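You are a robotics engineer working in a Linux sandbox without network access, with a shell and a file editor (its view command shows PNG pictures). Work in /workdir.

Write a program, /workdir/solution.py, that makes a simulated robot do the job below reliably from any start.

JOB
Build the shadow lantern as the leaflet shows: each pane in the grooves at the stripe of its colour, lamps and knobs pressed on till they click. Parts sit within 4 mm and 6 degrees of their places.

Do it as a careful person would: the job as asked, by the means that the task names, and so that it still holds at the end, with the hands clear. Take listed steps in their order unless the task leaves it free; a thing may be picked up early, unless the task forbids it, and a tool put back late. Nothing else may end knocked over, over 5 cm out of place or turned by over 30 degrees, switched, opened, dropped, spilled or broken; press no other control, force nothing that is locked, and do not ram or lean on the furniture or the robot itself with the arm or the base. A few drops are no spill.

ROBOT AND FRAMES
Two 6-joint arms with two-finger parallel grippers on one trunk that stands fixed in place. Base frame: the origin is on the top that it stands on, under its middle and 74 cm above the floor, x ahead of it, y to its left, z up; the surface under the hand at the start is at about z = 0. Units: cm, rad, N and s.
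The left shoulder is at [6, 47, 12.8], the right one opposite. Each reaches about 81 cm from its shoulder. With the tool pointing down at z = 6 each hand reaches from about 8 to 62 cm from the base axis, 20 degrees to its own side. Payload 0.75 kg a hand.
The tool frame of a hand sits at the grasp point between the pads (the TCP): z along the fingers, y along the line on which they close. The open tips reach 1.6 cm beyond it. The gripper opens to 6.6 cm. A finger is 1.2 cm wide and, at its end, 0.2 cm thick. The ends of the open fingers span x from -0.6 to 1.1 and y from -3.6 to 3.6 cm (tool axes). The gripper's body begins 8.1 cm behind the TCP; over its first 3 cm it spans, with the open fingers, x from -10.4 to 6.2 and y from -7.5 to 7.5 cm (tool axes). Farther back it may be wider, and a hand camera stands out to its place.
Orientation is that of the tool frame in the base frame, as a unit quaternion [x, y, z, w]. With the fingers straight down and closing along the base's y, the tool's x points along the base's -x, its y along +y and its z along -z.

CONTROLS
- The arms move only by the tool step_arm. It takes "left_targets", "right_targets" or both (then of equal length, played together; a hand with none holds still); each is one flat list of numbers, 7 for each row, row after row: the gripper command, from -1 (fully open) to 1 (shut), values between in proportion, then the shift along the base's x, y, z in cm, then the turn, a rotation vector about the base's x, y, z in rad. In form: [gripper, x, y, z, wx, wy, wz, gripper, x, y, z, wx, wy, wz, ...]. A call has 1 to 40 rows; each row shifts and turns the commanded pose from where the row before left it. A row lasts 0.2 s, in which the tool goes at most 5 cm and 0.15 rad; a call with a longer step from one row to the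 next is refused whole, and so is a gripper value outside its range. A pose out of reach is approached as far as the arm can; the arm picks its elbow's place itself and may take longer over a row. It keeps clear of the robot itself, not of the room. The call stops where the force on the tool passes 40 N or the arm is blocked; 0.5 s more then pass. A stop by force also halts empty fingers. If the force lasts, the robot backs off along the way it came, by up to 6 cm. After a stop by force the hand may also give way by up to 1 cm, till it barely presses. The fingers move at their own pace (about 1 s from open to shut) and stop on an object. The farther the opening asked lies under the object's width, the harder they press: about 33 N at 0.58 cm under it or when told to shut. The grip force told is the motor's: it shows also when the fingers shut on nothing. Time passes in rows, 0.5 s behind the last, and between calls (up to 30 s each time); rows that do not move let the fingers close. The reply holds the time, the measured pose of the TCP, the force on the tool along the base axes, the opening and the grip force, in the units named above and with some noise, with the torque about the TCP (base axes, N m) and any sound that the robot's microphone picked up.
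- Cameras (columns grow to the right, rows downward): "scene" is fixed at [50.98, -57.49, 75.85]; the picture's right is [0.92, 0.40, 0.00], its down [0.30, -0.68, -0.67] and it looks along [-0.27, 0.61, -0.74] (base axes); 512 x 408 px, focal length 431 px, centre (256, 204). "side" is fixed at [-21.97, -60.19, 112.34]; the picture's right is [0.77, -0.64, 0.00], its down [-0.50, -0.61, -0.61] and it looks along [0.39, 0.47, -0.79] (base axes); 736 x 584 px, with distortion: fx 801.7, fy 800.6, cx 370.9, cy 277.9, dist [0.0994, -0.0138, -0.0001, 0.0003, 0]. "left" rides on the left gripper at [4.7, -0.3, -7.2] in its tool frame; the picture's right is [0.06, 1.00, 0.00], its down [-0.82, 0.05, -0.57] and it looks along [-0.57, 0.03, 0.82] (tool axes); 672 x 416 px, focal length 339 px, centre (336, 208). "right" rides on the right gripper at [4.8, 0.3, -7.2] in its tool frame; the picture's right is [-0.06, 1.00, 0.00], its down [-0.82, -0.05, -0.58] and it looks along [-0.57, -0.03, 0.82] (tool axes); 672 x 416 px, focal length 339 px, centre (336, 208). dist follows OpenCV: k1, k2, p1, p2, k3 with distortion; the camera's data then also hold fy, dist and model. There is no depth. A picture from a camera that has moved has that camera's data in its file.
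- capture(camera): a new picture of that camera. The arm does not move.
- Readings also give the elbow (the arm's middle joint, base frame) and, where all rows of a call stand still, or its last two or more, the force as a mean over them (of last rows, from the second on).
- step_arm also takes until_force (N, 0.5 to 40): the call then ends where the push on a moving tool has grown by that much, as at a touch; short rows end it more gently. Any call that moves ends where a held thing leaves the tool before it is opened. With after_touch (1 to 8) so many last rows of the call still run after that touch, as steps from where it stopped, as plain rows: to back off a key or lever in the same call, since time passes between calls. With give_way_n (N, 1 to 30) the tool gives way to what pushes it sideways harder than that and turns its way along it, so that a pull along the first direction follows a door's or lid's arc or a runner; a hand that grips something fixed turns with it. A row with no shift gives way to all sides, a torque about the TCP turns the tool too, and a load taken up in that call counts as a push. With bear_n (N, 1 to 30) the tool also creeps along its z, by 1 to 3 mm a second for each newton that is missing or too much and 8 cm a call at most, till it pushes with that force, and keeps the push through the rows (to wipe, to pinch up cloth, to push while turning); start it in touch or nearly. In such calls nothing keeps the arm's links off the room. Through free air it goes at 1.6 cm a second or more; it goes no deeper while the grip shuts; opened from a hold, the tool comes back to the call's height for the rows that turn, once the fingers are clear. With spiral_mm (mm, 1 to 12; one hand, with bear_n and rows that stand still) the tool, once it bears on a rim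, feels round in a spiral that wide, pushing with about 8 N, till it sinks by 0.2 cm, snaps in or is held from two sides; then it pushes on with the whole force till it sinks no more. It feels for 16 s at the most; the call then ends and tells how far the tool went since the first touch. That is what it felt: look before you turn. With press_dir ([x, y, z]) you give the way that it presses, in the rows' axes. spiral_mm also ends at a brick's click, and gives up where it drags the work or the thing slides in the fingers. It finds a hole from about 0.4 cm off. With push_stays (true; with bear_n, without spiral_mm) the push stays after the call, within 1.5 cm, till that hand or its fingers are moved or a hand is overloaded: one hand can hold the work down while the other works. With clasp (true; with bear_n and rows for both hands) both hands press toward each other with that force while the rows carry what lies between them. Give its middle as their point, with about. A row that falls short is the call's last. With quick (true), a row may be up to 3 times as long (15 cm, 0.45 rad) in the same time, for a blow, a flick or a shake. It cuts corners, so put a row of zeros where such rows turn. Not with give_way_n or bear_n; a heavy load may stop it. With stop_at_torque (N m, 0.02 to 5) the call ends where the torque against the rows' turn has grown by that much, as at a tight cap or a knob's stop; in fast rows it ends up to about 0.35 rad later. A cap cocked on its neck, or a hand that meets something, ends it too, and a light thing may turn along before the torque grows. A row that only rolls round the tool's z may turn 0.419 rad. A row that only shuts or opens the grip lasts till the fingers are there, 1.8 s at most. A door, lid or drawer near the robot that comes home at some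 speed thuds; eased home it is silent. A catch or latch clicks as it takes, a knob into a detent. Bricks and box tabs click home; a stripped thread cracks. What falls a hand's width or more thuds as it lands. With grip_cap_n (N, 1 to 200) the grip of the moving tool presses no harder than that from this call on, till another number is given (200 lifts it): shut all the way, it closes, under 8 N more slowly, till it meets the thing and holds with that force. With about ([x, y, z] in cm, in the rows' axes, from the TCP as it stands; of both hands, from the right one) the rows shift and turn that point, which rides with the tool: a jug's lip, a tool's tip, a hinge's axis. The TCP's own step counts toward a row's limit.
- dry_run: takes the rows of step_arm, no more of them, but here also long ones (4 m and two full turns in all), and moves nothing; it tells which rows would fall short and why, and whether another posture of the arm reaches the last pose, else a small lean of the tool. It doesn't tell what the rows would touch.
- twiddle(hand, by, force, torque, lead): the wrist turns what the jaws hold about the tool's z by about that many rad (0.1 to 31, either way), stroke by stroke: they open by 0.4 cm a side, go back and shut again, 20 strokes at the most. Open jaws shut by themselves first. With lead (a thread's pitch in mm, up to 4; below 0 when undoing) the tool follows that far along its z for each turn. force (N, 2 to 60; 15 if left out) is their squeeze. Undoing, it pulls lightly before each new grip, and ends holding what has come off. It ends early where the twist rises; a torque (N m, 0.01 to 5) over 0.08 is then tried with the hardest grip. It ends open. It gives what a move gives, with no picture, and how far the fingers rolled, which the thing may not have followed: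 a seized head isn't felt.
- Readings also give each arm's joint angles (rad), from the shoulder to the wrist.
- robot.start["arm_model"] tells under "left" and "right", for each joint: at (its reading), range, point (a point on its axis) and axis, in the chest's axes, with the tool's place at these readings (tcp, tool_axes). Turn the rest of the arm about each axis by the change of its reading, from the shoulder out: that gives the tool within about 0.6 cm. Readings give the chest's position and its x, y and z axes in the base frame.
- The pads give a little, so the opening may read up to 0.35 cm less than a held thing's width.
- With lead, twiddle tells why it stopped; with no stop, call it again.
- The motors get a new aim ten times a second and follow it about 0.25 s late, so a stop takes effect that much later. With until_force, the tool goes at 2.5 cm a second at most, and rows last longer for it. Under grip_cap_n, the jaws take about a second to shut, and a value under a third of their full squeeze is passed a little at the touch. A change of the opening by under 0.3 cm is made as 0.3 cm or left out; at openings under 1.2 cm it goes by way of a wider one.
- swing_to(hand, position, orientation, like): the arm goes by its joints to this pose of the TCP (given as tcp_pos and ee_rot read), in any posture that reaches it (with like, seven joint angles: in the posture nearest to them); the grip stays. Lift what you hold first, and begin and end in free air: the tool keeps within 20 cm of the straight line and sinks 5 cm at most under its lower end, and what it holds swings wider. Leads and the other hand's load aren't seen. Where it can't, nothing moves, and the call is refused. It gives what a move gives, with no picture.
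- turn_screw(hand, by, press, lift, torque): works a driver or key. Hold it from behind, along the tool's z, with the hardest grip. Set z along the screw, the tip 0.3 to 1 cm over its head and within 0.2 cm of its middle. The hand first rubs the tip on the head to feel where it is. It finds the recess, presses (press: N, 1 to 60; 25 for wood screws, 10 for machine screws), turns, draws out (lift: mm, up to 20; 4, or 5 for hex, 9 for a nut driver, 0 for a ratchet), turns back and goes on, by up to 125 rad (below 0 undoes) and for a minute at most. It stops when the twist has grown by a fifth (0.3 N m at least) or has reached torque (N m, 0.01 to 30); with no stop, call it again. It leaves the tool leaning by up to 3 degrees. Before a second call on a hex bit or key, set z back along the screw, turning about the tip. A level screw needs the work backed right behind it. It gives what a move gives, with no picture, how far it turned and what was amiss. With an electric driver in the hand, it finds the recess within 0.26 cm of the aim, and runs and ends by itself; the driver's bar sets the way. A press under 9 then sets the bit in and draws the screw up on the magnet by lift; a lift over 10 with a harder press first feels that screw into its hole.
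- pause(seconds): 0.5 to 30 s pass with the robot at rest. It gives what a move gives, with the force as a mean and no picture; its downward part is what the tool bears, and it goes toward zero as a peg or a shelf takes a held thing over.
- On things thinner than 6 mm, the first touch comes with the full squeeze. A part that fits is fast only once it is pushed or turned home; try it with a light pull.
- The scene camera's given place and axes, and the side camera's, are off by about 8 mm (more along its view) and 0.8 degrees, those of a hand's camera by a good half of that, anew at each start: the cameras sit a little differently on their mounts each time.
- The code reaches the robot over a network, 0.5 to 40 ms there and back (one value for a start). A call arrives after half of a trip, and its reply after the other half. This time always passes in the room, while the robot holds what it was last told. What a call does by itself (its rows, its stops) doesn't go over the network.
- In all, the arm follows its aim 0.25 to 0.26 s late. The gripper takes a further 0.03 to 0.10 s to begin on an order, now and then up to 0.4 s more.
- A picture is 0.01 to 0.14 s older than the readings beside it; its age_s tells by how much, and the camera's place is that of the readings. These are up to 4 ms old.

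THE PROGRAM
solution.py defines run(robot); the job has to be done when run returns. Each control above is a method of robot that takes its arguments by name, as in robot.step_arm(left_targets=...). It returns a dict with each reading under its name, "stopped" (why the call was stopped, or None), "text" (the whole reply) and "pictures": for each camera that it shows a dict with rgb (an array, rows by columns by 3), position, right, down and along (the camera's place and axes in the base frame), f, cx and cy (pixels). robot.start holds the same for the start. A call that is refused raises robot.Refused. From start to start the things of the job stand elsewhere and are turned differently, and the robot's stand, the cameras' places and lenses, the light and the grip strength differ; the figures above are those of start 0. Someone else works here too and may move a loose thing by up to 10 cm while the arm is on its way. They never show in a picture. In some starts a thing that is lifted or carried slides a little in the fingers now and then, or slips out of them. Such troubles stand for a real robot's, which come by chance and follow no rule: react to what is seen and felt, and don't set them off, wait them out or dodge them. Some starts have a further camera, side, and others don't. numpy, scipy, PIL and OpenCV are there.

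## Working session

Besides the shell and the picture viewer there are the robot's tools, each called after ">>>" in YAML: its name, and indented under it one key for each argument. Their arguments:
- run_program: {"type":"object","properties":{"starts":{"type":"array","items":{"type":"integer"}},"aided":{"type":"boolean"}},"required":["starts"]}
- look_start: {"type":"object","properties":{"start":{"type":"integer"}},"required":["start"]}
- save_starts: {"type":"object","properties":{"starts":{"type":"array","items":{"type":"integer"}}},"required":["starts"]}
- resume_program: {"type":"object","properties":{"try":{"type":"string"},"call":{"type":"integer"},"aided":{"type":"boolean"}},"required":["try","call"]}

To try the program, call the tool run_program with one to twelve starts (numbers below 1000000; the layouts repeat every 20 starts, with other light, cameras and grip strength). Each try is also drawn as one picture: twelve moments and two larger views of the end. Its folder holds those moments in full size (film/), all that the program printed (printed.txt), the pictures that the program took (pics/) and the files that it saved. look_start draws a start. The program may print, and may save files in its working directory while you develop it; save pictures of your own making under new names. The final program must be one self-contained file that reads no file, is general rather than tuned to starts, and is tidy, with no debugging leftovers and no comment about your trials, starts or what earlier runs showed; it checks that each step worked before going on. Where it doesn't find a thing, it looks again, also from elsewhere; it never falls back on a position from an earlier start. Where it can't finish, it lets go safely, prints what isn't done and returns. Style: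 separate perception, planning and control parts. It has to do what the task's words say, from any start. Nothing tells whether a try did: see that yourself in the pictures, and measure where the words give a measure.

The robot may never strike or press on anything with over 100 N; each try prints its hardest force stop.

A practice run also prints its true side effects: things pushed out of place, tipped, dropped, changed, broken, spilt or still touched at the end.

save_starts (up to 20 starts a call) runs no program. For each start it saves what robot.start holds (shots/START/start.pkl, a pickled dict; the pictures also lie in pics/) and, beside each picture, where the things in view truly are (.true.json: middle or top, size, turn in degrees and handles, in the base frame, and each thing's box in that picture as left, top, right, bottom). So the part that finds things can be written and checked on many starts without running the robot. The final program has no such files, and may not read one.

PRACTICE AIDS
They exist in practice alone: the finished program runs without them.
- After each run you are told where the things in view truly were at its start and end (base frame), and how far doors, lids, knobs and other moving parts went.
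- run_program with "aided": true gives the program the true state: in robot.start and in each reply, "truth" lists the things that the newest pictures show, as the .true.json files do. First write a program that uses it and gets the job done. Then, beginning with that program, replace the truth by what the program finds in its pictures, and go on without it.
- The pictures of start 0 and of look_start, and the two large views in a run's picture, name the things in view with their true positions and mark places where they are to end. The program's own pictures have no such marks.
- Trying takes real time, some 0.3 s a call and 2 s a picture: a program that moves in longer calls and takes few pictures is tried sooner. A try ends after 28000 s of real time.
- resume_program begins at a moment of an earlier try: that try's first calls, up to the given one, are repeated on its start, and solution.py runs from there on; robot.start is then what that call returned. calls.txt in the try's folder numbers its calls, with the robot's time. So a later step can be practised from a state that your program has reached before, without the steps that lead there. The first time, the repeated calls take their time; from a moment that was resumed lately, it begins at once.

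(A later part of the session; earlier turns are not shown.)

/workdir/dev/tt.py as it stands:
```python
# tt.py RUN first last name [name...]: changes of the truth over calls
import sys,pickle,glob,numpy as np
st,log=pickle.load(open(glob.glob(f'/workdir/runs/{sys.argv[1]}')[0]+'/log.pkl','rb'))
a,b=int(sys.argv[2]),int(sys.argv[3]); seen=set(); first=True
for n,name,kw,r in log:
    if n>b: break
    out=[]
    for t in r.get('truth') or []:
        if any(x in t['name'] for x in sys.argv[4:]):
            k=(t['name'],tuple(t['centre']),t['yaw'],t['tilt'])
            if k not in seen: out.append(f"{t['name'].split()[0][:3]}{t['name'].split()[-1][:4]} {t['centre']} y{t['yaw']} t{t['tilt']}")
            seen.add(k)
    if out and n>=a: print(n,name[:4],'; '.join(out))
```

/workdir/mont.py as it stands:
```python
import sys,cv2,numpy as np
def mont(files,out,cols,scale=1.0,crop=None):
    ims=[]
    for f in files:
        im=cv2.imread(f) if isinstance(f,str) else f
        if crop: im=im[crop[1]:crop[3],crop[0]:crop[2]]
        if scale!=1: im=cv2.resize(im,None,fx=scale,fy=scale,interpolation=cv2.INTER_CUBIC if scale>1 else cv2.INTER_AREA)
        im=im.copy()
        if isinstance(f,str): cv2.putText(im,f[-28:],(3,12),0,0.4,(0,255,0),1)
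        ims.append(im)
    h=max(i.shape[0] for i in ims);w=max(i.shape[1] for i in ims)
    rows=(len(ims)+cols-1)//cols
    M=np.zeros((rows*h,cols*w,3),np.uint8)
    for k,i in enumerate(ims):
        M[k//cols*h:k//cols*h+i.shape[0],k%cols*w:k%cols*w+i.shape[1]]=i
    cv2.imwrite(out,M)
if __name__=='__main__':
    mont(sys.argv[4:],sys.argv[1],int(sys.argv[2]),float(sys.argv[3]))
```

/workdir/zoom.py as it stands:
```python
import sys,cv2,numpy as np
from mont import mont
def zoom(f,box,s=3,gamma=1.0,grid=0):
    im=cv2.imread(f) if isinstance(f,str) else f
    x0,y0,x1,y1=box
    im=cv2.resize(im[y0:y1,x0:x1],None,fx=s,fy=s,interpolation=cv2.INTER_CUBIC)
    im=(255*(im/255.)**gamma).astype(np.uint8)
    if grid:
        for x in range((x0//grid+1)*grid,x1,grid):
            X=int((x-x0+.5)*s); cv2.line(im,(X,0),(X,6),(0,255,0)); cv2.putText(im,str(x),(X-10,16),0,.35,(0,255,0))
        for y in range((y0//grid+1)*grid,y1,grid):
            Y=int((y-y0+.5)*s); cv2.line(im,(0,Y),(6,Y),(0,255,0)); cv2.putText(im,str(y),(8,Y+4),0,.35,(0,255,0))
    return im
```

```bash
cd /workdir; cat src/j_survey.py src/k_builder.py
```

```text
# ======================================================================================
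# Control 2: looking around
# ======================================================================================

# Viewpoints as (swing, tilt, distance); the swing is outward for positive values.
BASE_VIEWS = [(0, 5, 34), (50, 22, 37), (-35, 8, 34), (80, 5, 33), (0, 25, 38), (25, 12, 35)]
TRAY_VIEWS = {"right": [((20, -24, 2), 20, 5, 32), ((30, -32, 2), -45, 10, 33), ((35, -22, 4), 45, 10, 32), ((26, -22, 2), -50, 10, 33)],
              "left": [((22, 26, 2), 0, 5, 32), ((24, 16, 2), 45, 10, 33), ((37, 20, 4), 45, 15, 34), ((34, 18, 3), -30, 10, 33)]}
CLOSE_VIEWS = [(25, 15, 27), (-25, 15, 27), (0, 30, 32), (50, 30, 32)]
REST_VIEWS = [(0, 28, 43), (20, 25, 43), (0, 20, 45), (40, 20, 45)]
PARKED = np.array([0.3, -0.7, 2.0, 0, 1.3, 0])
STANDS = (PANE_RACK, POST_RACK, SPINDLE_BLOCK)
LOOSE = {DRUM: 1, FRAME: 1, WHEEL: 1, LAMP: 2, KNOB: 4}


class Surveyor:
    """Moves the cameras about to find the base and the parts."""

    def __init__(self, robot):
        self.scene = Scene(robot)
        arms = list(self.scene.arms.values())
        self.drives = {arm: Drive(robot, arm, arms, robot.start) for arm in arms}

    def try_going(self, arm, q):
        """Takes an arm to a posture if there is a free way; says whether there was one."""
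        path = Space(self.scene, arm).route(q)
        if path and np.abs(q - arm.q).max() > 0.01:
            arm.trail += [arm.q, *path[:-1]]
            self.drives[arm].follow(path)
        if not path: print("  no way", arm.hand, arm.q, q)  # DBG
        return bool(path)

    def go(self, arm, q):
        if not self.try_going(arm, q):
            raise Setback(f"the {arm.hand} arm has no free way")

    def face(self, arm, target, views):
        """Brings the camera to the first of these viewpoints that is free; says whether there was one."""
        space, outward = Space(self.scene, arm), -np.sign(SHOULDERS[arm.hand][1])
        for swing, tilt, distance in views:
            q = viewpoint(arm, np.array(target, float), outward * swing, tilt, distance)
            if q is not None and space.clearance(q) >= ROOM and self.try_going(arm, q):
                return True
        return False

    def site(self):
        base = self.scene.base
        return base.middle if base else np.append(np.mean(AREAS["base"], 1), DECK)

    def rest(self, arm):
        """Draws an arm back to its own side, from where it overlooks the base."""
        if not self.face(arm, self.site(), REST_VIEWS):
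            raise Setback(f"the {arm.hand} arm cannot draw back")

    def park(self, arm):
        """Draws an arm so far out that the other one can work on its side."""
        self.go(arm, PARKED * (np.sign(-SHOULDERS[arm.hand][1]), 1, 1, 1, 1, 1))

    def sight(self, arm, thing):
        """The share of a thing's edges that the camera finds about where it was, and their count."""
        scene = self.scene
        root = thing.parent or thing
        group = [root] + scene.on(root) if root is not scene.base else list(dict.fromkeys([root, thing] + scene.on(thing)))
        scene.belief.loosen(root.pose, spread(0.15, 0.03, 0.2, 0.6))
        for member in group[1:] if root is not scene.base else ():
            scene.belief.loosen(member.pose, spread(0.03, 0.02, 0.4, 0.4))
        found = scene.study([scene.photograph(arm)], group, search)
        print("  spot", arm.hand, thing.kind.name, [np.round(v, 2).tolist() for v in found.values()], thing.middle)  # DBG
        return found[thing]

    def inspect(self, arms, thing, *sightings):
        """Looks for a thing at its known place from one side after another, till all sightings together are sure."""
        for arm, view in itertools.product(arms, CLOSE_VIEWS):
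            if not convincing(sightings) and self.face(arm, thing.middle, [view]):
                sightings += (self.sight(arm, thing),)
        return convincing(sightings)

    def nearer_first(self, thing):
        return sorted(self.drives, key=lambda arm: np.linalg.norm(thing.middle - SHOULDERS[arm.hand]))

    def seek(self, thing, arms):
        """Searches ever wider around its last place for a thing that is no longer there."""
        scene, place = self.scene, thing.middle * (1, 1, 0)
        scene.surveyed = False
        try:
            for reach, arm in itertools.product((12, 20), arms):
                way = heading(bearing(arm, place))
                shots = [scene.photograph(arm) for swing, tilt in ((25, 8), (-25, 18)) for step in (-0.6, 0, 0.6)
                         if self.face(arm, place + step * reach * way, [(swing, tilt, 35), (0, tilt + 10, 40)])]
                self.rest(arm)
                if shots and scene.relocate(thing, shots, reach):
                    return True
            return False
        finally:
            scene.surveyed = True

    def calibrate(self, arm):
        """Learns the arm's errors from the base and the fingers as its camera sees them."""
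        scene, sightings, method = self.scene, 0, partial(search_from, arm.mount, MOUNT_DEPTHS)
        for view in BASE_VIEWS:
            if sightings < 3 and self.face(arm, self.site(), [view]):
                shots = [scene.photograph(arm)]
                found = scene.study(shots, [arm], method)  # DBG
                print(arm.hand, "fingers", np.round(found[arm], 2), twist_between(arm.nominal_mount, arm.mount.T))  # DBG
                if found[arm][0] >= SEEN:  # ALT if scene.study(shots, [arm], method)[arm][0] >= SEEN:
                    method = Fit
                if scene.base is None:
                    sightings += scene.find_base(shots) is not None
                else:
                    found = scene.study(shots, [scene.base], search)[scene.base]
                    print(arm.hand, "base", np.round(found, 2))  # DBG
                    sightings += found[0] >= SEEN
        if sightings < 2:
            raise Setback(f"the {arm.hand} camera does not find the base")

    def missing(self, arm):
        kinds = [thing.kind for thing in self.scene.things]
        wanted = {**dict.fromkeys(STANDS, 1), **LOOSE}
        return {kind: n - kinds.count(kind) for kind, n in wanted.items() if kind.hand == arm.hand and n > kinds.count(kind)}

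    def scan(self, arm):
        """Looks over the arm's side, again from elsewhere while something is missing."""
        for turn in (0, 30, -25):
            if not self.missing(arm):
                break
            shots = [self.scene.photograph(arm) for target, swing, tilt, distance in TRAY_VIEWS[arm.hand]
                     if self.face(arm, target, [(swing + turn, tilt, distance), (turn, 5, distance + 2)])]
            for kind, count in self.missing(arm).items():
                if kind in STANDS:
                    self.scene.find_stand(kind, shots, AREAS[arm.hand])
                else:
                    self.scene.find(kind, shots, AREAS[arm.hand], count)

    def survey(self):
        scene = self.scene
        for hand in ("right", "left"):
            arm = scene.arms[hand]
            self.rest(scene.other(arm))
            self.calibrate(arm)
            self.scan(arm)
        scene.surveyed = True
        scene.depth = max(thing.hull().high[:, 0].max() for thing in scene.things)


# ======================================================================================
# Control 3: taking a part and seating it
# ======================================================================================

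PECKS = 16


class Fitter(Surveyor):
    """Carries out a plan, step by step; a step that fails raises a Setback."""

    def reach(self, arm, *poses):
        """The posture for the first of these poses that is within reach."""
        postures = (arm.joints_for(T, leeway) for leeway in (0, LEEWAY) for T in poses)
        q = next((q for q in postures if q is not None), None)
        if q is None:
            raise Setback(f"a pose is beyond the {arm.hand} arm's reach")
        return q

    def make_room(self, plan):
        """Takes the idle arm out of the way; the working one goes first where it hems that one in."""
        idle = self.scene.other(plan.arm)
        withdraw = self.park if idle is self.nearer_first(plan.part)[0] else self.rest
        try:
            withdraw(idle)
        except Setback:
            self.rest(plan.arm)
            withdraw(idle)
        if idle.gap < OPEN - 0.3:
            self.drives[idle].fingers(OPEN)

    def gripping(self, plan):
        kind = plan.part.kind
        return max(0.1, 0.6 * kind.width - 0.2) < plan.arm.gap < kind.width + 0.35

    def take(self, plan):
        scene, arm, part, kind = self.scene, plan.arm, plan.part, plan.part.kind
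        drive = self.drives[arm]
        self.go(arm, self.reach(arm, backed(plan.grasp(), 6)))
        drive.fingers(kind.opening)
        if self.sight(arm, part)[0] < SEEN:
            if not self.inspect([arm], part):
                raise Setback(f"the {kind.name} is not where it was")
            self.go(arm, self.reach(arm, backed(plan.grasp(), 6)))
        drive.line(backed(plan.grasp(), 2.5))
        drive.line(plan.grasp(), pace=0.8)
        print("  grasp error", twist_between(plan.grasp(), arm.pose()), end="")  # DBG
        drive.fingers(0, kind.squeeze)
        print("  gap", arm.gap, "error", twist_between(plan.grasp(), arm.pose()))  # DBG
        if not self.gripping(plan):
            raise Setback(f"the fingers missed the {kind.name}")
        plan.origin, tool = part.T @ upright(yaw=plan.turn), arm.pose()
        slip = inverse(tool) @ plan.grasp() @ rigid(None, PINCH)
        slip = rigid(rot_y(rotvec(slip[:3, :3])[1]), slip[:3, 3] * (1, 0, 1))
        scene.put(part, slip, kind.grip_doubt, arm, inverse(plan.pinch))
        drive.line(shifted(tool, kind.lift * UP), free=False)

    def held_at(self, plan, rise):
        """The tool's pose with the part that far over the mouth of its seat."""
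        return shifted(mouth(self.scene, plan), rise * UP) @ inverse(plan.part.on_parent)

    def depth(self, plan):
        tip = plan.part.kind.tip * UP
        return (apply(mouth(self.scene, plan), tip) - apply(plan.part.T, tip))[2]

    def subjects(self, plan):
        return [plan.part, self.scene.base] + hosts_of(self.scene, plan.part.kind, plan.seat)

    def look(self, plan, arm, subjects=None):
        """Measures the held part, which may have slid, and what it goes onto; gives those that were seen."""
        scene, part = self.scene, plan.part
        if not self.gripping(plan):
            raise Setback(f"the {part.kind.name} has left the fingers")
        shots = [scene.photograph(arm)]
        found = scene.study(shots, subjects or self.subjects(plan), partial(search_with_jump, part.pose, SLIDE))
        if found[part][0] < SEEN and found[part][1] > 60:
            found[part] = scene.regain(part, shots)
        print("  look", arm.hand, [np.round(v, 2).tolist() for v in found.values()], "doubt %.3f" % misgiving(scene, plan), "grip", twist_between(rigid(None, PINCH), part.pose.T), "off", self.off(plan))  # DBG
        return {subject for subject, (share, points) in found.items() if share >= SEEN}

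    def bring(self, plan):
        scene, arm, kind = self.scene, plan.arm, plan.part.kind
        share, points = self.sight(scene.other(arm), scene.base)
        if points > 80 and share < SEEN:
            raise Setback("the base is not where it was")
        self.go(arm, self.reach(arm, *(self.held_at(plan, kind.clear - kind.entry + more) for more in (0.5, 0, -0.4))))
        scene.belief.loosen(plan.part.pose, 0.5 * kind.grip_doubt)
        scene.belief.loosen(scene.base.pose, spread(0.05, 0, 0, 0.3))
        self.look(plan, arm)
        self.drives[arm].line(self.held_at(plan, kind.perch))

    def observe(self, plan):
        """Measures the held part against its seat with both hands' cameras, from as many sides as help."""
        scene, observer = self.scene, self.scene.other(plan.arm)
        seen = self.look(plan, plan.arm)
        for count in range(3):
            doubt = misgiving(scene, plan)
            if count and doubt < 0.03:
                break
            views = [q for hope, q in ranked_views(scene, plan, self.subjects(plan)) if hope < 0.85 * doubt or not count]
            if not any(self.try_going(observer, q) for q in views[:6]):
                break
            seen |= self.look(plan, observer)
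        if plan.part not in seen or len(seen) < 2:
            raise Setback(f"the {plan.part.kind.name} is not seen over its seat")

    def look_again(self, plan):
        """Measures anew after a touch, which may have shifted the held part, its hosts and the base."""
        scene = self.scene
        scene.belief.loosen(plan.part.pose, plan.part.kind.grip_doubt * (0.5, 0.2, 0.5, 0.4, 0.8, 0.4))
        scene.belief.loosen(scene.base.pose, spread(0.04, 0, 0, 0.25))
        for host in self.subjects(plan)[2:]:
            scene.belief.loosen(host.pose, spread(0.015, 0, 0.2, 0.7))
        if plan.part not in self.look(plan, plan.arm) | self.look(plan, scene.other(plan.arm)):
            raise Setback(f"the {plan.part.kind.name} is no longer seen in the fingers")

    def hover(self, plan, offset, rise=0.35, within=0.1):
        """Brings the part down to a spot over the mouth of its seat, again till it comes to rest there."""
        high, low = (shifted(self.held_at(plan, rise + more), offset) for more in (0.55, 0))
        tip = apply(plan.part.on_parent, plan.part.kind.tip * UP)
        for count in range(5):
            self.drives[plan.arm].line(*[high] * int(-self.depth(plan) < rise + 0.35), low, pace=0.5, slack=False)
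            miss = apply(plan.arm.pose(), tip) - apply(low, tip)
            print("    hover", (10 * miss).round(1), end="")  # DBG
            if np.linalg.norm(miss * (1, 1, 0.4)) < within + 0.02 * count:
                break
        print()  # DBG

    def caught(self, plan):
        """Whether the held part has swung round, as a wide one does unfelt where one side of it is held up."""
        before = plan.part.pose.T
        return plan.part not in self.look(plan, plan.arm) or abs(twist_between(before, plan.part.pose.T)[4]) > 0.04

    def sink(self, plan, offset):
        """Lowers the part in short steps till something bears it; gives how far it then is over its seat."""
        arm, entry, borne = plan.arm, plan.part.kind.entry, False
        unladen, depth = arm.force[2], self.depth(plan)
        goal = depth
        while not borne and depth < entry:
            goal = max(0.22, goal + 0.15, min(depth + np.clip(0.6 * depth, 0.3, 1.5), entry + 0.25))
            self.drives[arm].line(shifted(self.held_at(plan, -goal), offset), pace=0.5, free=False, slack=False)
            before, depth = depth, self.depth(plan)
            borne = goal - depth > (0.12 if arm.force[2] > unladen + 3.5 else max(0.35, 0.65 * (goal - before)))
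            print("      sink %.2f" % goal, self.off(plan), "F %.1f" % (arm.force[2] - unladen))  # DBG
            if plan.part.kind.span > 3 and before < 0.5 <= depth and self.caught(plan):
                return entry
        return entry - depth

    def insert(self, plan):
        """Pecks in a widening pattern till the part goes down to its seat, with a fresh look now and then."""
        kind, drive = plan.part.kind, self.drives[plan.arm]
        if kind.perch > 2:
            self.hover(plan, np.zeros(3), kind.perch - 0.4, 0.18)
        for count in range(PECKS):
            if count and count % (2 if kind.lever > 3 else 3) == 0:
                drive.line(self.held_at(plan, 1.0), pace=0.5)
                self.look_again(plan)
            offset = 0.06 * np.sqrt(max(0, count - 1)) * heading(2.4 * count)
            print("   peck", count, (10 * offset[:2]).round(1), end="")  # DBG
            self.hover(plan, offset)
            left = self.sink(plan, offset)
            if kind.home < left < kind.entry - 0.35:
                drive.relax()
                self.look_again(plan)
                left = self.sink(plan, 0 * offset)
            if left < kind.home:
                return
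        raise Setback(f"the {kind.name} does not find its seat")

    def press(self, plan):
        """Pushes harder and harder till the part clicks."""
        arm, drive, posture = plan.arm, self.drives[plan.arm], plan.arm.q
        foot = (forward(arm.hand, posture) @ plan.part.on_parent)[:3, 3]
        for force in range(10, plan.part.kind.press + 1, 5):
            drive.push(posture, foot, force)
            print("    push", force, self.off(plan), "F", arm.force)  # DBG
            if any(word in sound for sound in drive.sounds for word in ("snap", "click")):
                return
        raise Setback(f"the {plan.part.kind.name} does not click")

    def let_go(self, plan):
        drive = self.drives[plan.arm]
        drive.relax()
        drive.fingers(plan.part.kind.release)

    def back_off(self, arm):
        tool = arm.pose()
        self.drives[arm].line(backed(tool, 2), pace=0.6)
        self.drives[arm].line(backed(tool, 5))

    def seat(self, plan):
        """Brings the held part to its seat and leaves it there."""
        kind = plan.part.kind
        self.bring(plan)
        self.observe(plan)
        mark(self, plan, "over")  # DBG
        self.drives[plan.arm].sounds.clear()
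        self.insert(plan)
        if kind.press:
            self.press(plan)
        self.let_go(plan)
        self.scene.put(plan.part, plan.seat, spread(0.04, 0.15, 0.2, 2 * bool(kind.period)), self.scene.base)
        self.back_off(plan.arm)

    def confirm(self, plan):
        """Checks with both cameras that the part sits where it should; one that has clicked need not show."""
        scene, part = self.scene, plan.part
        scene.belief.loosen(scene.base.pose, spread(0.1, 0, 0, 0.6))
        sighting = scene.study([scene.photograph(arm) for arm in self.drives], self.subjects(plan), search)[part]
        print("  confirm", np.round(sighting, 2), twist_between(plan.seat, part.on_parent))  # DBG
        if not part.kind.press and not self.inspect([plan.arm, scene.other(plan.arm)], part, sighting):
            raise Setback(f"the {part.kind.name} is not seen at its seat")
        miss = twist_between(plan.seat, part.on_parent)
        if np.linalg.norm(miss[:3]) > 0.35 or lean_of(part.on_parent) > 5 * DEG:
            raise Setback(f"the {part.kind.name} does not sit right")
        mark(self, plan, "done")  # DBG

    def off(self, plan):  # DBG
        tip, M, T = plan.part.kind.tip * UP, mouth(self.scene, plan), plan.part.T  # DBG
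        return np.r_[10 * (apply(T, tip) - apply(M, tip)), 1000 * rotvec(T[:3, :3] @ M[:3, :3].T)].round(1)  # DBG
```

```bash
cd /workdir; cat src/l_job.py dev/harness.py dev/x_exp.py dev/build.py dev/ev.py dev/evs.py
```

```text
# ======================================================================================
# The job: the leaflet's steps, and what to do after a setback
# ======================================================================================

ATTEMPTS = 6


def persist(step, recover, failure):
    """Tries a step, and again after a recovery whenever there is a setback."""
    for attempt in range(ATTEMPTS):
        try:
            if attempt:
                recover()
            return step()
        except Setback as setback:
            print(f"Setback: {setback}.")
            print("!!", setback, "call", CALLS())  # DBG
    raise Setback(failure)


class Builder(Fitter):
    """Works through the leaflet."""

    def __init__(self, robot):
        super().__init__(robot)
        self.plan, self.seated = None, []

    def agenda(self):
        """The seats in the leaflet's order; within a step, the far ones first."""
        base = self.scene.base.T
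        return [task for step in LEAFLET for task in
                sorted(step, key=lambda task: -np.linalg.norm((base @ task[1])[:3, 3] - SHOULDERS[task[0].hand]))]

    def unseated(self, kind):
        return [thing for thing in self.scene.things if thing.kind is kind and thing not in self.seated]

    def install(self, kind, seat):
        if not (self.plan and self.plan.part.held):
            self.plan = None
            if not self.unseated(kind):
                raise Setback(f"no {kind.name} has been found")
            self.plan = plan_move(self.scene, self.unseated(kind), seat)
            print(kind.name, self.plan.arm.hand, "tilt %.0f cost %.1f" % (np.degrees(np.arccos(-self.plan.pinch[2, 2])), self.plan.cost), seat[:3, 3])  # DBG
            self.make_room(self.plan)
            self.take(self.plan)
        self.seat(self.plan)
        self.confirm(self.plan)
        self.seated.append(self.plan.part)
        self.plan = None

    def note_fall(self, plan):
        """Enters a part that has left the fingers where it most likely came down."""
        scene, part = self.scene, plan.part
        place, doubt = part.middle * (1, 1, 0), spread(0.25, 0.15, 1.5, 3)
        if np.linalg.norm((part.T - plan.origin)[:2, 3]) < 2:
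            scene.put(part, plan.origin, doubt)
        elif np.linalg.norm((part.T - mouth(scene, plan))[:2, 3]) < 2:
            scene.put(part, plan.seat, doubt * (0.5, 0.5, 3, 1, 1, 1), scene.base)
        else:
            scene.put(part, upright(*place[:2], TRAY / 2, yaw_of(part.T)), doubt)

    def rise(self, plan):
        """Draws the working hand out of whatever it is at, with the part if it still holds that."""
        scene, arm, part = self.scene, plan.arm, plan.part
        self.drives[arm].relax()
        if part.held and not self.gripping(plan):
            self.note_fall(plan)
        if part.held:
            rise = part.kind.clear - part.kind.entry + self.depth(plan) - 0.4
            near = np.linalg.norm((part.T - mouth(scene, plan))[:2, 3]) < 3
            rise = max(rise if near else plan.origin[2, 3] + part.kind.lift - part.T[2, 3], 0.5)
            self.drives[arm].line(shifted(arm.pose(), rise * UP), pace=0.7, free=False)
        elif Space(scene, arm).clearance(arm.q) < ROOM:
            self.drives[arm].fingers(max(arm.gap, part.kind.release))
            self.back_off(arm)

    def put_back(self, plan):
        """Sets the held part down where it was taken."""
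        arm, drive, part = plan.arm, self.drives[plan.arm], plan.part
        places = [plan.origin @ inverse(grip) for grip in (part.on_parent, plan.grip)]
        tool = arm.pose(self.reach(arm, *places))
        self.go(arm, self.reach(arm, shifted(tool, (part.kind.lift + 1) * UP)))
        for rise in np.arange(part.kind.lift, -0.6, -0.3):
            drive.line(shifted(tool, rise * UP), pace=0.5, free=False, slack=False)
            if arm.pose()[2, 3] > tool[2, 3] + rise + 0.35:
                break
        self.let_go(plan)
        self.scene.put(part, plan.origin, spread(0.25, 0.1, 1, 3))
        self.back_off(arm)

    def track_down(self, thing, arms):
        """Makes sure where a thing is, at its known place or elsewhere."""
        if not self.inspect(arms[:1], thing) and not self.seek(thing, arms):
            raise Setback(f"the {thing.kind.name} is nowhere to be seen")
        self.rest(arms[0])

    def regroup(self, kind):
        """After a setback: draws the arms back and makes sure of the base and of the part."""
        scene, plan = self.scene, self.plan
        if plan:
            self.rise(plan)
        free = [arm for arm in self.nearer_first(scene.base) if not scene.on(arm)]
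        for arm in sorted(self.drives, key=lambda arm: plan is not None and arm is plan.arm):
            self.rest(arm)
        for arm in free:
            self.drives[arm].fingers(OPEN)
        self.track_down(scene.base, free)
        if plan and plan.part.held:
            scene.belief.loosen(plan.part.pose, SLIDE)
            self.look(plan, plan.arm, [plan.part])
            if not (kind.steady and plan.askew):
                return
            self.put_back(plan)
        parts = [plan.part] if plan else self.unseated(kind)
        for thing in [part.parent for part in parts if part.parent not in (None, scene.base)][:1] + parts:
            self.track_down(thing, self.nearer_first(thing))
        for arm in self.drives if not parts else ():
            self.scan(arm)
            self.rest(arm)

    def release(self):
        if self.plan:
            self.rise(self.plan)
            if self.plan.part.held:
                self.put_back(self.plan)

    def stand_down(self):
        """Lets go of what is still held and takes the hands clear."""
        for step in [self.release] + [partial(self.rest, arm) for arm in [*self.drives] * 2]:
            try:
                step()
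            except Setback as setback:
                print(f"Setback: {setback}.")

    def build(self):
        try:
            persist(self.survey, self.stand_down, "the kit could not be surveyed")
            for kind, seat in self.agenda():
                persist(partial(self.install, kind, seat), partial(self.regroup, kind), f"the {kind.name} could not be seated")
        except Setback as setback:
            left = [kind.name for step in LEAFLET for kind, _ in step]
            for part in self.seated:
                left.remove(part.kind.name)
            print(f"Not finished: {setback}. Still to be seated: {', '.join(left)}.")
        else:
            print("The lantern is built.")
        self.stand_down()


def run(robot):
    Builder(robot).build()
# ---- development harness (appended to the program for practice runs only)
import pickle as _pk, time as _time, traceback as _tb, sys as _sys, io as _io, os as _os
np.set_printoptions(linewidth=200, suppress=True, precision=3)
class Logged:
    def __init__(s, robot):
        s.r=robot; s.start=robot.start; s.Refused=robot.Refused; s.log=[]; s.n=0; s.first=0; s.clock=0; s.truth={}; s.note(robot.start)
    def note(s,rep):
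        for t in rep.get('truth') or []: pass
        if rep.get('truth'): s.truth=rep['truth']
    def __getattr__(s,name):
        f=getattr(s.r,name)
        def call(**kw):
            rep=f(**kw); s.n+=1; s.note(rep); s.last=rep; s.clock=rep.get('clock',s.clock)
            r=dict(rep); r['pictures']={c:{k:v for k,v in p.items() if k!='rgb'} for c,p in (rep.get('pictures') or {}).items()}
            s.log.append((s.n,name,kw,r)); return rep
        return call
    def save(s):
        st=dict(s.start); st['pictures']={c:{k:v for k,v in p.items() if k!='rgb'} for c,p in (st.get('pictures') or {}).items()}
        _pk.dump((st,s.log),open('log.pkl','wb'))
def _consts():
    return {n:v for n,v in globals().items() if isinstance(v,(Kind,Stand,Shape,type)) and not n.startswith('_')}
def dump_state(obj,robot,name):
    ids={id(v):n for n,v in _consts().items() if not isinstance(v,type) or v.__module__==Kind.__module__}
    class P(_pk.Pickler):
        def persistent_id(s,o):
            return 'robot' if o is robot else ids.get(id(o))
    with open(name,'wb') as f: P(f).dump(obj)
def load_state(name,robot):
    class U(_pk.Unpickler):
        def persistent_load(s,n): return robot if n=='robot' else globals()[n]
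    return U(open(name,'rb')).load()
_ROBOT=[]
def CALLS(): return _ROBOT[0].n if _ROBOT else 0
def extra(rep):
    import re
    return [l for l in rep['text'].split('\n') if not re.match(r'(left|right)(_| joints allow)|clock|chest',l)]
def tr(robot,name,at=None):
    c=[t for t in robot.truth if name in t['name']]
    if at is not None: c=sorted(c,key=lambda t:np.linalg.norm(np.array(t['centre'])-at))[:1]
    return [(t['centre'],t['foot_top_z'],t['yaw'],t['tilt']) for t in c]
def experiment(body):
    def run(robot):
        robot=Logged(robot); _ROBOT[:]=[robot]; t=_time.time(); so=_sys.stdout; _sys.stdout=open('out.txt','w',buffering=1)
        try: body(robot)
        except Exception: print(_tb.format_exc())
        _sys.stdout=so; print('time',_time.time()-t); robot.save()
    return run
def mark(job,plan,what):
    robot=job.scene.robot; part=plan.part; n=robot.n+robot.first
    print('  ==',what,'call',n,'clock',robot.clock,'true',tr(robot,part.kind.name.split()[-1],part.middle),'mine',part.middle,'base',[b[::2] for b in tr(robot,'base')],job.scene.base.T[:3,3],'drag',(1e3*job.drives[plan.arm].drag).round())
    dump_state((job,plan),robot,f's{n}.pkl')
def resumed(robot,run,call):
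    robot.first=call; r=load_state(f'/workdir/runs/{run}/s{call}.pkl',robot); r[0].__class__=Builder; return r
def remaining(job):
    sc=job.scene
    return [(k,s) for k,s in job.agenda() if not any(t.kind is k and np.linalg.norm((t.on_parent-s)[:3,3])<1.5 for t in sc.on(sc.base))]
@experiment
def run(robot):
    print(_os.getcwd()); Builder(robot).build()
import sys,glob
s=''.join(open(f).read() for f in sorted(glob.glob('/workdir/src/*.py')))
for x in sys.argv[1:]: s+='\n\n'+open(f'/workdir/dev/{x}.py').read()
open('/workdir/solution.py','w').write(s); compile(s,'solution.py','exec'); print(len(s.splitlines()),'lines')
# ev.py TAG "python patch" kinds runs... : replays the looks of each part from the state before it; error against the truth
from util import *; load_all(globals())
import io,contextlib,time
tag,patch,kinds=sys.argv[1:4]; exec(patch,globals()); out=[]
class Still:
    def __getattr__(s,n): return lambda *a,**k: None
for run in sys.argv[4:]:
    r=Replay(run); text=open(f'runs/{run}/out.txt').read(); marks=[(m.group(1),int(m.group(2)),m.start()) for m in re.finditer(r'== (over|done) call (\d+)',text)]
    for (w0,c0,p0),(w1,c1,p1) in zip(marks,marks[1:]):
        if (w0,w1)!=('done','over') or '!!' in text[p0:p1] or text[p0:p1].count(' spot ')!=2: continue
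        j1,pl1=load_state(f'runs/{run}/s{c1}.pkl',r)
        if kinds!='all' and pl1.part.kind.name.split()[-1] not in kinds.split(','): continue
        job,_=load_state(f'runs/{run}/s{c0}.pkl',r); sc=job.scene; arm=sc.arms[pl1.arm.hand]; part=sc.things[j1.scene.things.index(pl1.part)]
        plan=Plan(arm,part,pl1.turn,pl1.pinch,pl1.seat,0); n=0; buf=io.StringIO(); kind=part.kind
        with contextlib.redirect_stdout(buf):
          for i in range(c0,c1):
            _,name,kw,rep=r.log[i]
            if name=='step_arm':
                for a in sc.arms.values(): a.read(rep)
                t=kw.get(arm.hand+'_targets',[])
                if len(t)==7 and t[0]==1: job.grasped(plan)
                continue
            r.k=i; cam=sc.arms[kw['camera']]
            if n==0: job.sight(arm,part)
            elif n==1: job.sight(cam,sc.base)
            else:
                if n==2: sc.belief.loosen(part.pose,.5*kind.grip_doubt); sc.belief.loosen(sc.base.pose,spread(.05,0,0,.3))
                job.look(plan,[cam])
            n+=1
        T=r.log[c1-1][3]['truth']; near=lambda nm,p:min((t for t in T if nm in t['name']),key=lambda t:np.linalg.norm(np.array(t['centre'])-p),default=None)
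        tp=near(kind.name.split()[-1],part.middle); hosts=hosts_of(sc,kind,plan.seat) or [sc.base]; th=[near(h.kind.name,h.middle) for h in hosts]
        if tp is None or any(t is None or np.linalg.norm(t['centre']-h.middle)>2 for t,h in zip(th,hosts)) or np.linalg.norm(tp['centre']-part.middle)>2: continue
        e=10*((part.middle-np.mean([h.middle for h in hosts],0))-(tp['centre']-np.mean([t['centre'] for t in th],0)))
        g=[float(b)-float(a) for a,b in re.findall(r'jump (\S+) (\S+)',buf.getvalue())]; sco=sum(float(a) for a,b in re.findall(r'jump (\S+) (\S+)',buf.getvalue()))
        out.append((run,c1,kind.name.split()[-1],e,misgiving(sc,plan),g,sco,job.off(plan),buf.getvalue()))
pickle.dump(out,open(f'/tmp/ev_{tag}.pkl','wb'))
import sys,pickle,glob,numpy as np
for tag in sys.argv[1:]:
    o=sum((pickle.load(open(f,'rb')) for f in glob.glob(f'/tmp/ev_{tag}_*.pkl')),[]); s=f'{tag:8s}'
    for k in ('lamp','spindle','drum','wheel','post','pane','frame','knob',None):
        v=[x for x in o if k in (None,x[2])]
        if v: e=np.array([np.hypot(*x[3][:2]) for x in v]); s+=f' {(k or "all")[:4]}({len(v)}) {np.sqrt((e**2).mean()):.2f}/{e.max():.1f} j{sum(g>7 for x in v for g in x[5])}'
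    print(s,'score %.0f'%sum(x[6] for x in o))
```

View /workdir/start0/pics/000_scene.png

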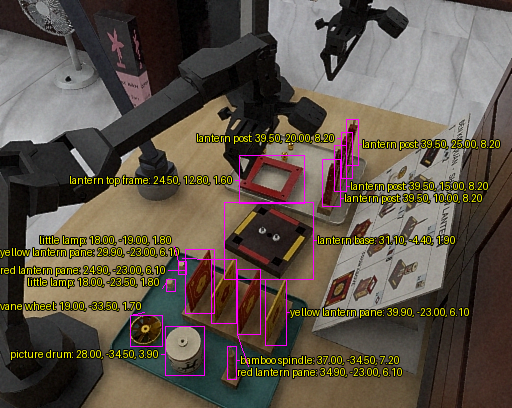

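```bash
cd /workdir; cat dev/util.py; cat dev/dr.py; ls runs/030_start410 | head -20; ls runs/030_start410/pics | wc -l; df -h /workdir | tail -1; nproc; free -g
```

```text
import sys,glob,json,pickle,re,os
import numpy as np, cv2
np.set_printoptions(linewidth=200,suppress=True,precision=3)
sys.path[:0]=['/workdir/dev','/workdir']
from mont import mont
from zoom import zoom
def load_src(g,upto='z'):
    for f in sorted(glob.glob('/workdir/src/*.py')):
        if os.path.basename(f)[0]<=upto: exec(compile(open(f).read(),f,'exec'),g)
def picfile(f):
    j=json.load(open(f[:-4]+'.json')); j['rgb']=cv2.imread(f)[...,::-1]; return j
def camT(p):
    R=np.array([p['right'],p['down'],p['along']]).T; u,_,v=np.linalg.svd(R); T=np.eye(4); T[:3,:3]=u@v; T[:3,3]=p['position']; return T
def sub(f,a,b,n=1):
    s=open(f).read(); assert a in s,(f,a); open(f,'w').write(s.replace(a,b) if n==0 else s.replace(a,b,n))
def overlay(shot,fit,s=2,box=None,gamma=.7,hull=False):
    im=cv2.resize(shot.rgb[...,::-1].astype(np.uint8),None,fx=s,fy=s,interpolation=cv2.INTER_CUBIC); im=(255*(im/255.)**gamma).astype(np.uint8)
    for c in (fit.contours if hasattr(fit,'contours') else fit):
        if c.shot is not shot: continue
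        T=shot.placed[c.item]; px=shot.pixels(c.points@T[:3,:3].T+T[:3,3])
        for u,h in zip(px,c.hits()):
            cv2.circle(im,(int((u[0]+.5)*s*8-4),int((u[1]+.5)*s*8-4)),7,(0,255,0) if h>.3 else (255,0,255),-1,cv2.LINE_AA,3)
    if box is not None: im=im[max(0,int(box[1]*s)):int(box[3]*s),max(0,int(box[0]*s)):int(box[2]*s)]
    return im
class Replay:
    """serves a logged try: exact=True call by call, else the readings just before each next picture"""
    Refused=Exception
    def __init__(s,run,exact=False,first=0):
        s.dir=glob.glob(f'/workdir/runs/{run}')[0]; s.start,s.log=pickle.load(open(s.dir+'/log.pkl','rb')); s.k=first; s.exact=exact
        s.files=sorted(f for f in glob.glob(s.dir+'/pics/*.png') if not os.path.basename(f).startswith('000_'))
        caps=[i for i,e in enumerate(s.log) if e[1]=='capture']; s.file=dict(zip(caps,s.files[len(s.files)-len(caps):])); s.truth=s.start.get('truth')
    def nextcap(s):
        while s.log[s.k][1]!='capture': s.k+=1
    def step_arm(s,**kw):
        if s.exact: s.k+=1; return s.log[s.k-1][3]
        j=s.k
        while j<len(s.log) and s.log[j][1]!='capture': j+=1
        while s.log[j-1][1]=='capture': j-=1
        return s.log[j-1][3]
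    def capture(s,camera):
        s.nextcap(); rep=s.log[s.k][3]; assert camera in rep['pictures'],('camera differs',s.k)
        p=dict(rep['pictures'][camera]); p['rgb']=cv2.imread(s.file[s.k])[...,::-1]; s.k+=1; s.lastfile=s.file[s.k-1]
        return dict(rep,pictures={camera:p})
def load_all(g):
    load_src(g); exec(compile(open('/workdir/dev/harness.py').read(),'harness','exec'),g)
def plot(panels,out='v/a.png',cols=3,W=440,H=340):
    """panels: list of (title,[(x,y,line),...])"""
    ims=[]; C=[(0,0,220),(220,0,0),(0,150,0),(0,150,220),(200,0,200),(0,0,0),(150,150,0)]
    for title,series in panels:
        im=np.full((H,W,3),255,np.uint8); X=np.concatenate([np.ravel(s[0]) for s in series]); Y=np.concatenate([np.ravel(s[1]) for s in series])
        lo=np.array([X.min(),Y.min()],float); hi=np.array([X.max(),Y.max()],float); m=(hi-lo)*.04+1e-9; lo-=m; hi+=m
        f=lambda x,y:(int(40+(x-lo[0])/(hi[0]-lo[0])*(W-45)),int(H-20-(y-lo[1])/(hi[1]-lo[1])*(H-35)))
        for k in (0,1):
            st=10**np.floor(np.log10((hi[k]-lo[k])/2.5)); st*=1 if (hi[k]-lo[k])/st<10 else 2 if (hi[k]-lo[k])/st<18 else 5
            for v in np.arange(np.ceil(lo[k]/st),hi[k]/st)*st:
                a,b=(f(v,lo[1]),f(v,hi[1])) if k==0 else (f(lo[0],v),f(hi[0],v)); cv2.line(im,a,b,(225,225,225))
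                cv2.putText(im,'%g'%round(v,6),(a[0]-10,H-5) if k==0 else (0,a[1]+4),0,.38,(0,0,0))
        for s,c in zip(series,C*9):
            P=[f(x,y) for x,y in zip(np.ravel(s[0]),np.ravel(s[1]))]
            for p in P: cv2.circle(im,p,2,c,-1)
            if len(s)>2 and s[2]:
                for p,q in zip(P,P[1:]): cv2.line(im,p,q,c,1,cv2.LINE_AA)
        cv2.putText(im,title,(45,12),0,.45,(0,0,0)); ims.append(im)
    mont(ims,out,cols)
def fused(rep,h,g):
    T=g['read_pose'](rep,h); j=np.delete(rep[h+'_joint angles'],2)*((-1,1,1,-1,1,-1) if h=='left' else 1); F=g['forward'](h,j); J=g['jacobian'](h,j,F[:3,3])
    w=np.array([100]*3+[1000]*3); r=np.r_[T[:3,3]-F[:3,3],g['rotvec'](T[:3,:3]@F[:3,:3].T)]
    A=J*w[:,None]; return j+np.linalg.solve(A.T@A+np.eye(6)/.00055**2,A.T@(r*w))
# lateral tracking error (radial, tangential; mm) by depth during pane descents
import sys,glob,re,numpy as np
R=[]
for a in sys.argv[1:]:
  for d in sorted(glob.glob(f'runs/{a}*')):
    kind=''
    for l in open(d+'/out.txt'):
        if ' cost ' in l: kind=l; 
        if 'pane' not in kind: continue
        m=re.search(r'== over.*mine \[\s*(\S+)\s+(\S+)',l)
        if m: v=np.array([float(m.group(1))-6,float(m.group(2))-(47 if 'left' in kind else -47)]); v/=np.linalg.norm(v)
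        m=re.search(r'sink (\S+) \[(.*?)\]',l)
        if m:
            o=np.array(m.group(2).split(),float); R.append((-o[2]/10,o[:2]@v,o[0]*-v[1]+o[1]*v[0],float(m.group(1))+o[2]/10))
R=np.array(R)
for lo,hi in ((.15,.45),(.45,1),(1,2),(2,3.5),(3.5,5),(5,6.5),(6.5,8),(8,9.2),(10,12)):
    s=R[(R[:,0]>=lo)&(R[:,0]<hi)]; print(lo,hi,len(s),'mean',s[:,1:].mean(0).round(2),'sd',s[:,1:].std(0).round(2),'max',np.abs(s[:,1:3]).max(0).round(1))
calls.txt
film
film.png
log.pkl
out.txt
pics
printed.txt
s111.pkl
s125.pkl
s140.pkl
s155.pkl
s173.pkl
s190.pkl
s211.pkl
s223.pkl
s240.pkl
s255.pkl
s270.pkl
s285.pkl
s300.pkl
332
/dev/vda        252G  3.4G   78G   5% /
2
               total        used        free      shared  buff/cache   available
Mem:               3           0           3           0           0           3
Swap:              0           0           0
```

```bash
cd /workdir; cat dev/part.sh; grep -n "cost\|!!" runs/030_start410/out.txt | head -40; bash dev/part.sh 030_start410 10 1 170 | head -70
```

```text
#!/bin/bash
# part.sh RUN k [count] [width]: the log of the k-th part
awk -v k=$2 -v n=${3:-1} '/ cost /{c++} c>=k && c<k+n' runs/$1/out.txt | sed -E 's/ +/ /g; s/\[ /[/g; s/ \]/]/g; s/( jump [0-9.-]+ [0-9.-]+)+//; s/\.0\]/]/g; s/\], \[/|/g' | cut -c1-${4:-200}
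31:lamp right tilt 10 cost 0.7 [1.76 0.   2.87]
51:lamp right tilt 10 cost 0.7 [-1.76  0.    2.87]
72:spindle right tilt 0 cost 0.0 [0.   0.   0.68]
90:drum right tilt 0 cost 0.0 [0.   0.   5.08]
107:vane wheel right tilt 0 cost 1.4 [ 0.    0.   12.08]
127:post left tilt 30 cost 1.2 [-4.91 -4.91  0.69]
143:post left tilt 20 cost 0.4 [-4.91  4.91  0.69]
159:post left tilt 15 cost 0.2 [ 4.91 -4.91  0.69]
177:post left tilt 0 cost 0.0 [4.91 4.91 0.69]
195:yellow pane right tilt 25 cost 1.6 [4.91 0.   2.5 ]
219:red pane right tilt 15 cost 0.8 [-0.   -4.91  2.5 ]
246:red pane right tilt 15 cost 0.8 [0.   4.91 2.5 ]
272:yellow pane right tilt 15 cost 1.0 [-4.91  0.    2.5 ]
318:top frame left tilt 0 cost 2.0 [ 0.    0.   13.47]
338:knob left tilt 35 cost 3.2 [-4.91 -4.91 14.22]
358:knob left tilt 20 cost 2.6 [-4.91  4.91 14.22]
380:knob left tilt 10 cost 1.9 [ 4.91 -4.91 14.22]
400:knob left tilt 0 cost 1.4 [ 4.91  4.91 14.22]
yellow pane right tilt 25 cost 1.6 [4.91 0. 2.5]
 spot right yellow pane [[1.0, 23|0.99, 119|0.88, 46|0.99, 133|0.99, 163]] [30.003 -22.645 6.009]
 grasp error [-0.007 -0.1 0.021 0.001 0.003 0.003] gap 0.22 error [-0.001 -0.085 0.02 0. 0.003 0.003]
 spot left base [[0.98, 163|0.75, 4|0.95, 62|0.89, 41|0.88, 8|0.0, 0|0.8, 148|1.0, 158|0.93, 170|0.87, 43]] [27.079 -4.931 1.942]
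 look right [[0.89, 94|1.0, 6|1.0, 44|0.0, 0]] doubt 0.223 grip [0.203 -0.002 -0.068 0.003 -0.008 0.002] off [-2.2 8.5 28.9 -12.2 -4.2 23.9]
 look right [[0.78, 93|1.0, 14|1.0, 20|0.0, 0]] doubt 0.190 grip [0.242 -0.003 -0.111 0.004 -0.007 0.001] off [-2.6 1.4 25.6 -5.7 1.4 5.]
 look left [[0.99, 300|0.73, 48|0.85, 81|0.98, 164]] doubt 0.049 grip [0.157 -0.004 -0.054 0.004 -0.004 0.001] off [-1.9 0.8 26.2 -5.9 6.3 5.]
 == over call 331 clock 701.9 true [([27.3, -0.2, 21.3|15.9, 26.7], 175.0, 0)] mine [27.369 0.088 21.316] base [([27.0, -5.2, 1.9], -95.0)] [27.048 -4.934 -0.06] drag [3.
 hover [-0.4 0.1 1.8]
 peck 0 [0. 0.] hover [-1.5 0.1 1.2] hover [0.2 -0.2 0.7]
 sink 0.22 [0. -0.7 -3.4 -3.8 -2.5 2.9] F -0.1
 sink 0.64 [-0.8 -1.6 -6.9 -4.5 1.6 -4.2] F -0.5
 look right [[0.86, 93|1.0, 30|1.0, 33|0.0, 0]] doubt 0.053 grip [0.163 -0.004 -0.052 0.005 -0.004 0.001] off [-0.9 -1.2 -7. -4.5 -0.7 -4.5]
 sink 1.11 [-0.8 -1.8 -12. -5.8 1.1 -5.5] F -1.0
 sink 1.93 [-1.6 -0.5 -18.9 -0.6 4.3 -5.] F 0.0
 sink 3.02 [-1.8 -1.3 -31.8 0.2 3.3 -1.9] F -1.0
 sink 4.68 [-1.3 -2.4 -49.2 -4.1 4.5 -4.5] F -1.3
 sink 6.42 [-1.1 -1.8 -65.7 -1.6 3.1 -2.6] F -1.3
 sink 8.07 [-1.8 -2.4 -81. 0.2 2.3 -5.7] F -1.3
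 sink 9.60 [-1.4 -2.3 -95.1 5.3 1.1 -2.6] F -1.1
 sink 11.01 [-2. -1.9 -106.6 9.3 2.1 -4.3] F -1.4
 sink 11.16 [-2.1 -2.6 -109.7 5.8 3.2 2.1] F -1.4
 confirm [0.89 111.] [-0.036 0.013 -0.131 -0. -0.002 -0.004]
 == done call 352 clock 734.4 true [([27.5, -0.3, 7.8|2.4, 13.1], 175.0, 0)] mine [27.554 0.023 7.658] base [([27.0, -5.2, 1.9], -95.0)] [27.083 -4.917 -0.068] drag [3. 1
```

```bash
cd /workdir; bash dev/part.sh 030_start410 13 1 190 | head -70; grep -n "tr(" dev/tt.py | head; python3 dev/dr.py 030
```

```text
yellow pane right tilt 15 cost 1.0 [-4.91 0. 2.5]
 spot right yellow pane [[1.0, 75|1.0, 44]] [40.289 -22.678 5.989]
 grasp error [0.179 0.123 0.042 -0.001 0.003 0.003] gap 0.2 error [0.165 0.105 0.024 -0. 0.003 0.003]
 spot left base [[0.99, 128|1.0, 18|0.99, 79|0.91, 44|1.0, 4|0.0, 0|0.95, 41|0.0, 0|0.0, 0|0.61, 89|0.97, 92|0.84, 170|0.87, 30]] [27.093 -4.992 1.952]
 look right [[0.83, 115|1.0, 25|0.0, 0|0.99, 33]] doubt 0.220 grip [0.053 -0.001 -0.141 0.002 0.007 0.002] off [-0.4 7.8 38.4 9.8 5.7 9.4]
 look right [[0.91, 113|1.0, 18|0.0, 0|0.67, 30]] doubt 0.181 grip [0.085 0.001 -0.212 0.002 0.012 0.003] off [-0.8 -0.8 26.5 -5. 4. -3.2]
 look left [[1.0, 299|0.0, 0|0.92, 62|0.99, 71]] doubt 0.044 grip [-0.068 0.01 0.12 0.002 -0.008 -0.001] off [3.4 -0.9 24.8 -7. -15. -2.8]
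 look left [[0.99, 187|0.0, 0|0.98, 69|0.97, 62]] doubt 0.062 grip [-0.026 0.017 -0.033 0.002 -0.011 0.001] off [2.9 -0.8 26.9 -4.7 -19.8 -3.3]
 look left [[1.0, 294|0.0, 0|0.92, 63|0.96, 69]] doubt 0.042 grip [-0.077 0.031 0.123 0.002 -0.007 -0.003] off [2.9 -1.8 26.5 -8.4 -14.6 -2.2]
 == over call 455 clock 943.1 true [([26.7, -10.3, 21.4|16.0, 26.8], 174.0, 1)] mine [26.821 -10.003 21.348] base [([27.0, -5.2, 1.9], -95.0)] [27.037 -4.951 -0.058] drag [3. 10. 8. 2. 2. 3.
 hover [-0.9 -0.6 0.4]
 peck 0 [0. 0.] hover [0.7 0.3 -0.1]
 sink 0.22 [0.4 -0.1 -2.3 -0.3 0.1 -2.] F -1.0
 sink 0.53 [0. -1.6 -7.5 -3.6 2.2 -4.3] F -1.1
 look right [[0.8, 113|1.0, 32|0.0, 0|0.47, 24]] doubt 0.275 grip [0.107 0.004 -0.202 0.001 0.01 0.003] off [-4.4 -1.1 -5.3 -0.7 17.6 -9.8]
 sink 1.19 [-1.9 -0.7 -13.6 -2.8 4.8 0.7] F -0.6
 sink 2.17 [-0.7 -1.3 -23.4 -4. 0.5 0.3] F -1.3
 sink 3.74 [-1.6 -2.5 -38.7 -5.3 4.2 2.1] F -1.3
 sink 5.37 [-2.9 -2.6 -53.6 -1.5 1.6 0.8] F -0.6
 sink 6.86 [-3.5 -2.7 -66.3 0.9 -0.1 6.5] F -0.8
 sink 8.13 [-3.3 -3.1 -78.5 2.1 -1.8 7.4] F 0.5
 sink 9.35 [-3.1 -2.2 -89.5 7.6 -3.3 5.] F 3.1
 sink 10.45 [-2.6 -0.5 -94.6 15.4 -8.6 9.4] F 11.3
 look right [[0.75, 86|1.0, 33|0.18, 46|0.55, 17]] doubt 0.270 grip [0.097 0.004 -0.241 0.001 0.008 0.003] off [-2.8 -1.1 -94.2 14.1 -11.9 7.8]
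 look left [[0.99, 70|0.0, 0|0.59, 33|0.32, 64]] doubt 0.092 grip [-0.088 -0. 0.068 -0.001 -0.014 0.003] off [1.7 -1.2 -96.3 14.1 -34. 6.7]
 sink 11.13 [1.9 2.2 -97.6 23.9 -16.4 12.5] F 14.9
 peck 1 [-0. 0.] hover [-2.5 -0.1 -2.1] hover [2. -0.7 -0.9] hover [0.6 -0.7 -0.3]
 sink 0.22 [-0.3 0.4 -1. 0. 0.1 1.2] F -1.2
 sink 0.40 [-0.4 -0. -3.6 -1.5 0.9 2.1] F -0.2
 sink 0.66 [-0.5 0.2 -5.4 -0.5 0.7 4.1] F -0.3
 look right [[0.91, 114|0.01, 35|0.0, 0|0.23, 22]] doubt 0.108 grip [-0.069 -0. 0.07 -0.001 -0.014 0.003] off [-0.8 0.3 -5.7 -1. -0.5 3.6]
 sink 0.87 [-0.6 0.1 -6.5 0.1 1.4 0.2] F -2.0
 sink 1.04 [-0.8 -1.1 -8.5 -3.5 2.2 1.] F -0.2
 sink 1.37 [-0.8 -1.1 -12.3 -3.7 2.4 0.] F -0.6
 sink 1.98 [-1. -1.2 -18.2 -3.1 2.4 -2.2] F -0.1
 sink 2.92 [-1. -1.1 -28.9 -0.6 2.2 -5.4] F -1.0
 sink 4.39 [-1. -1.3 -42.8 0.9 1.2 -4.1] F 0.2
 sink 5.78 [-1.4 -0.9 -54.8 5.2 0.8 1.5] F -0.8
 sink 6.98 [-2.5 -1.8 -65. 6.3 2.2 4.9] F -0.1
 sink 8.00 [-2.5 -0.6 -75.5 8.5 3.3 3.3] F -0.5
 sink 9.05 [-1.6 -1.9 -85.6 8.7 -2.2 0.6] F -0.6
 sink 10.06 [-1. -2. -94.9 6.4 -3.1 -0.4] F -0.7
 sink 10.99 [-1.9 -1.4 -105.1 13. -0.5 1.5] F -0.5
 sink 11.15 [-1.7 -1.2 -106.8 10. -0.5 2.7] F -3.1
 confirm [0.81 132.] [0.014 -0.012 -0.302 0.001 0.001 0.014]
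 == done call 498 clock 1015.4 true [([26.3, -10.2, 7.8|2.4, 13.1], 175.0, 0)] mine [26.479 -9.971 7.491] base [([26.6, -6.4, 1.9], -95.0)] [26.94 -5.056 -0.062] drag [3. 7. 9. 1. 2. 1.]
0.15 0.45 72 mean [0.41 0.04 0.06] sd [1.3  0.86 0.15] max [4.3 3.1]
0.45 1 62 mean [-0.32 -0.05 -0.03] sd [0.67 0.64 0.15] max [1.8 2. ]
1 2 53 mean [-0.68  0.18 -0.11] sd [0.78 0.76 0.18] max [2.1 2.4]
2 3.5 47 mean [-1.27  0.06 -0.11] sd [0.67 0.74 0.14] max [3.2 2. ]
3.5 5 41 mean [-1.77  0.13 -0.13] sd [0.87 0.75 0.21] max [4.7 2.5]
5 6.5 37 mean [-2.2   0.17 -0.05] sd [0.98 0.79 0.15] max [5.8 2.4]
6.5 8 44 mean [-2.51  0.54 -0.  ] sd [0.98 0.82 0.21] max [6.2 2.3]
8 9.2 39 mean [-2.5   0.55  0.1 ] sd [1.09 0.86 0.16] max [7.2 2.6]
10 12 59 mean [-2.12  0.46  0.25] sd [0.99 0.78 0.14] max [5.3 3.8]
```

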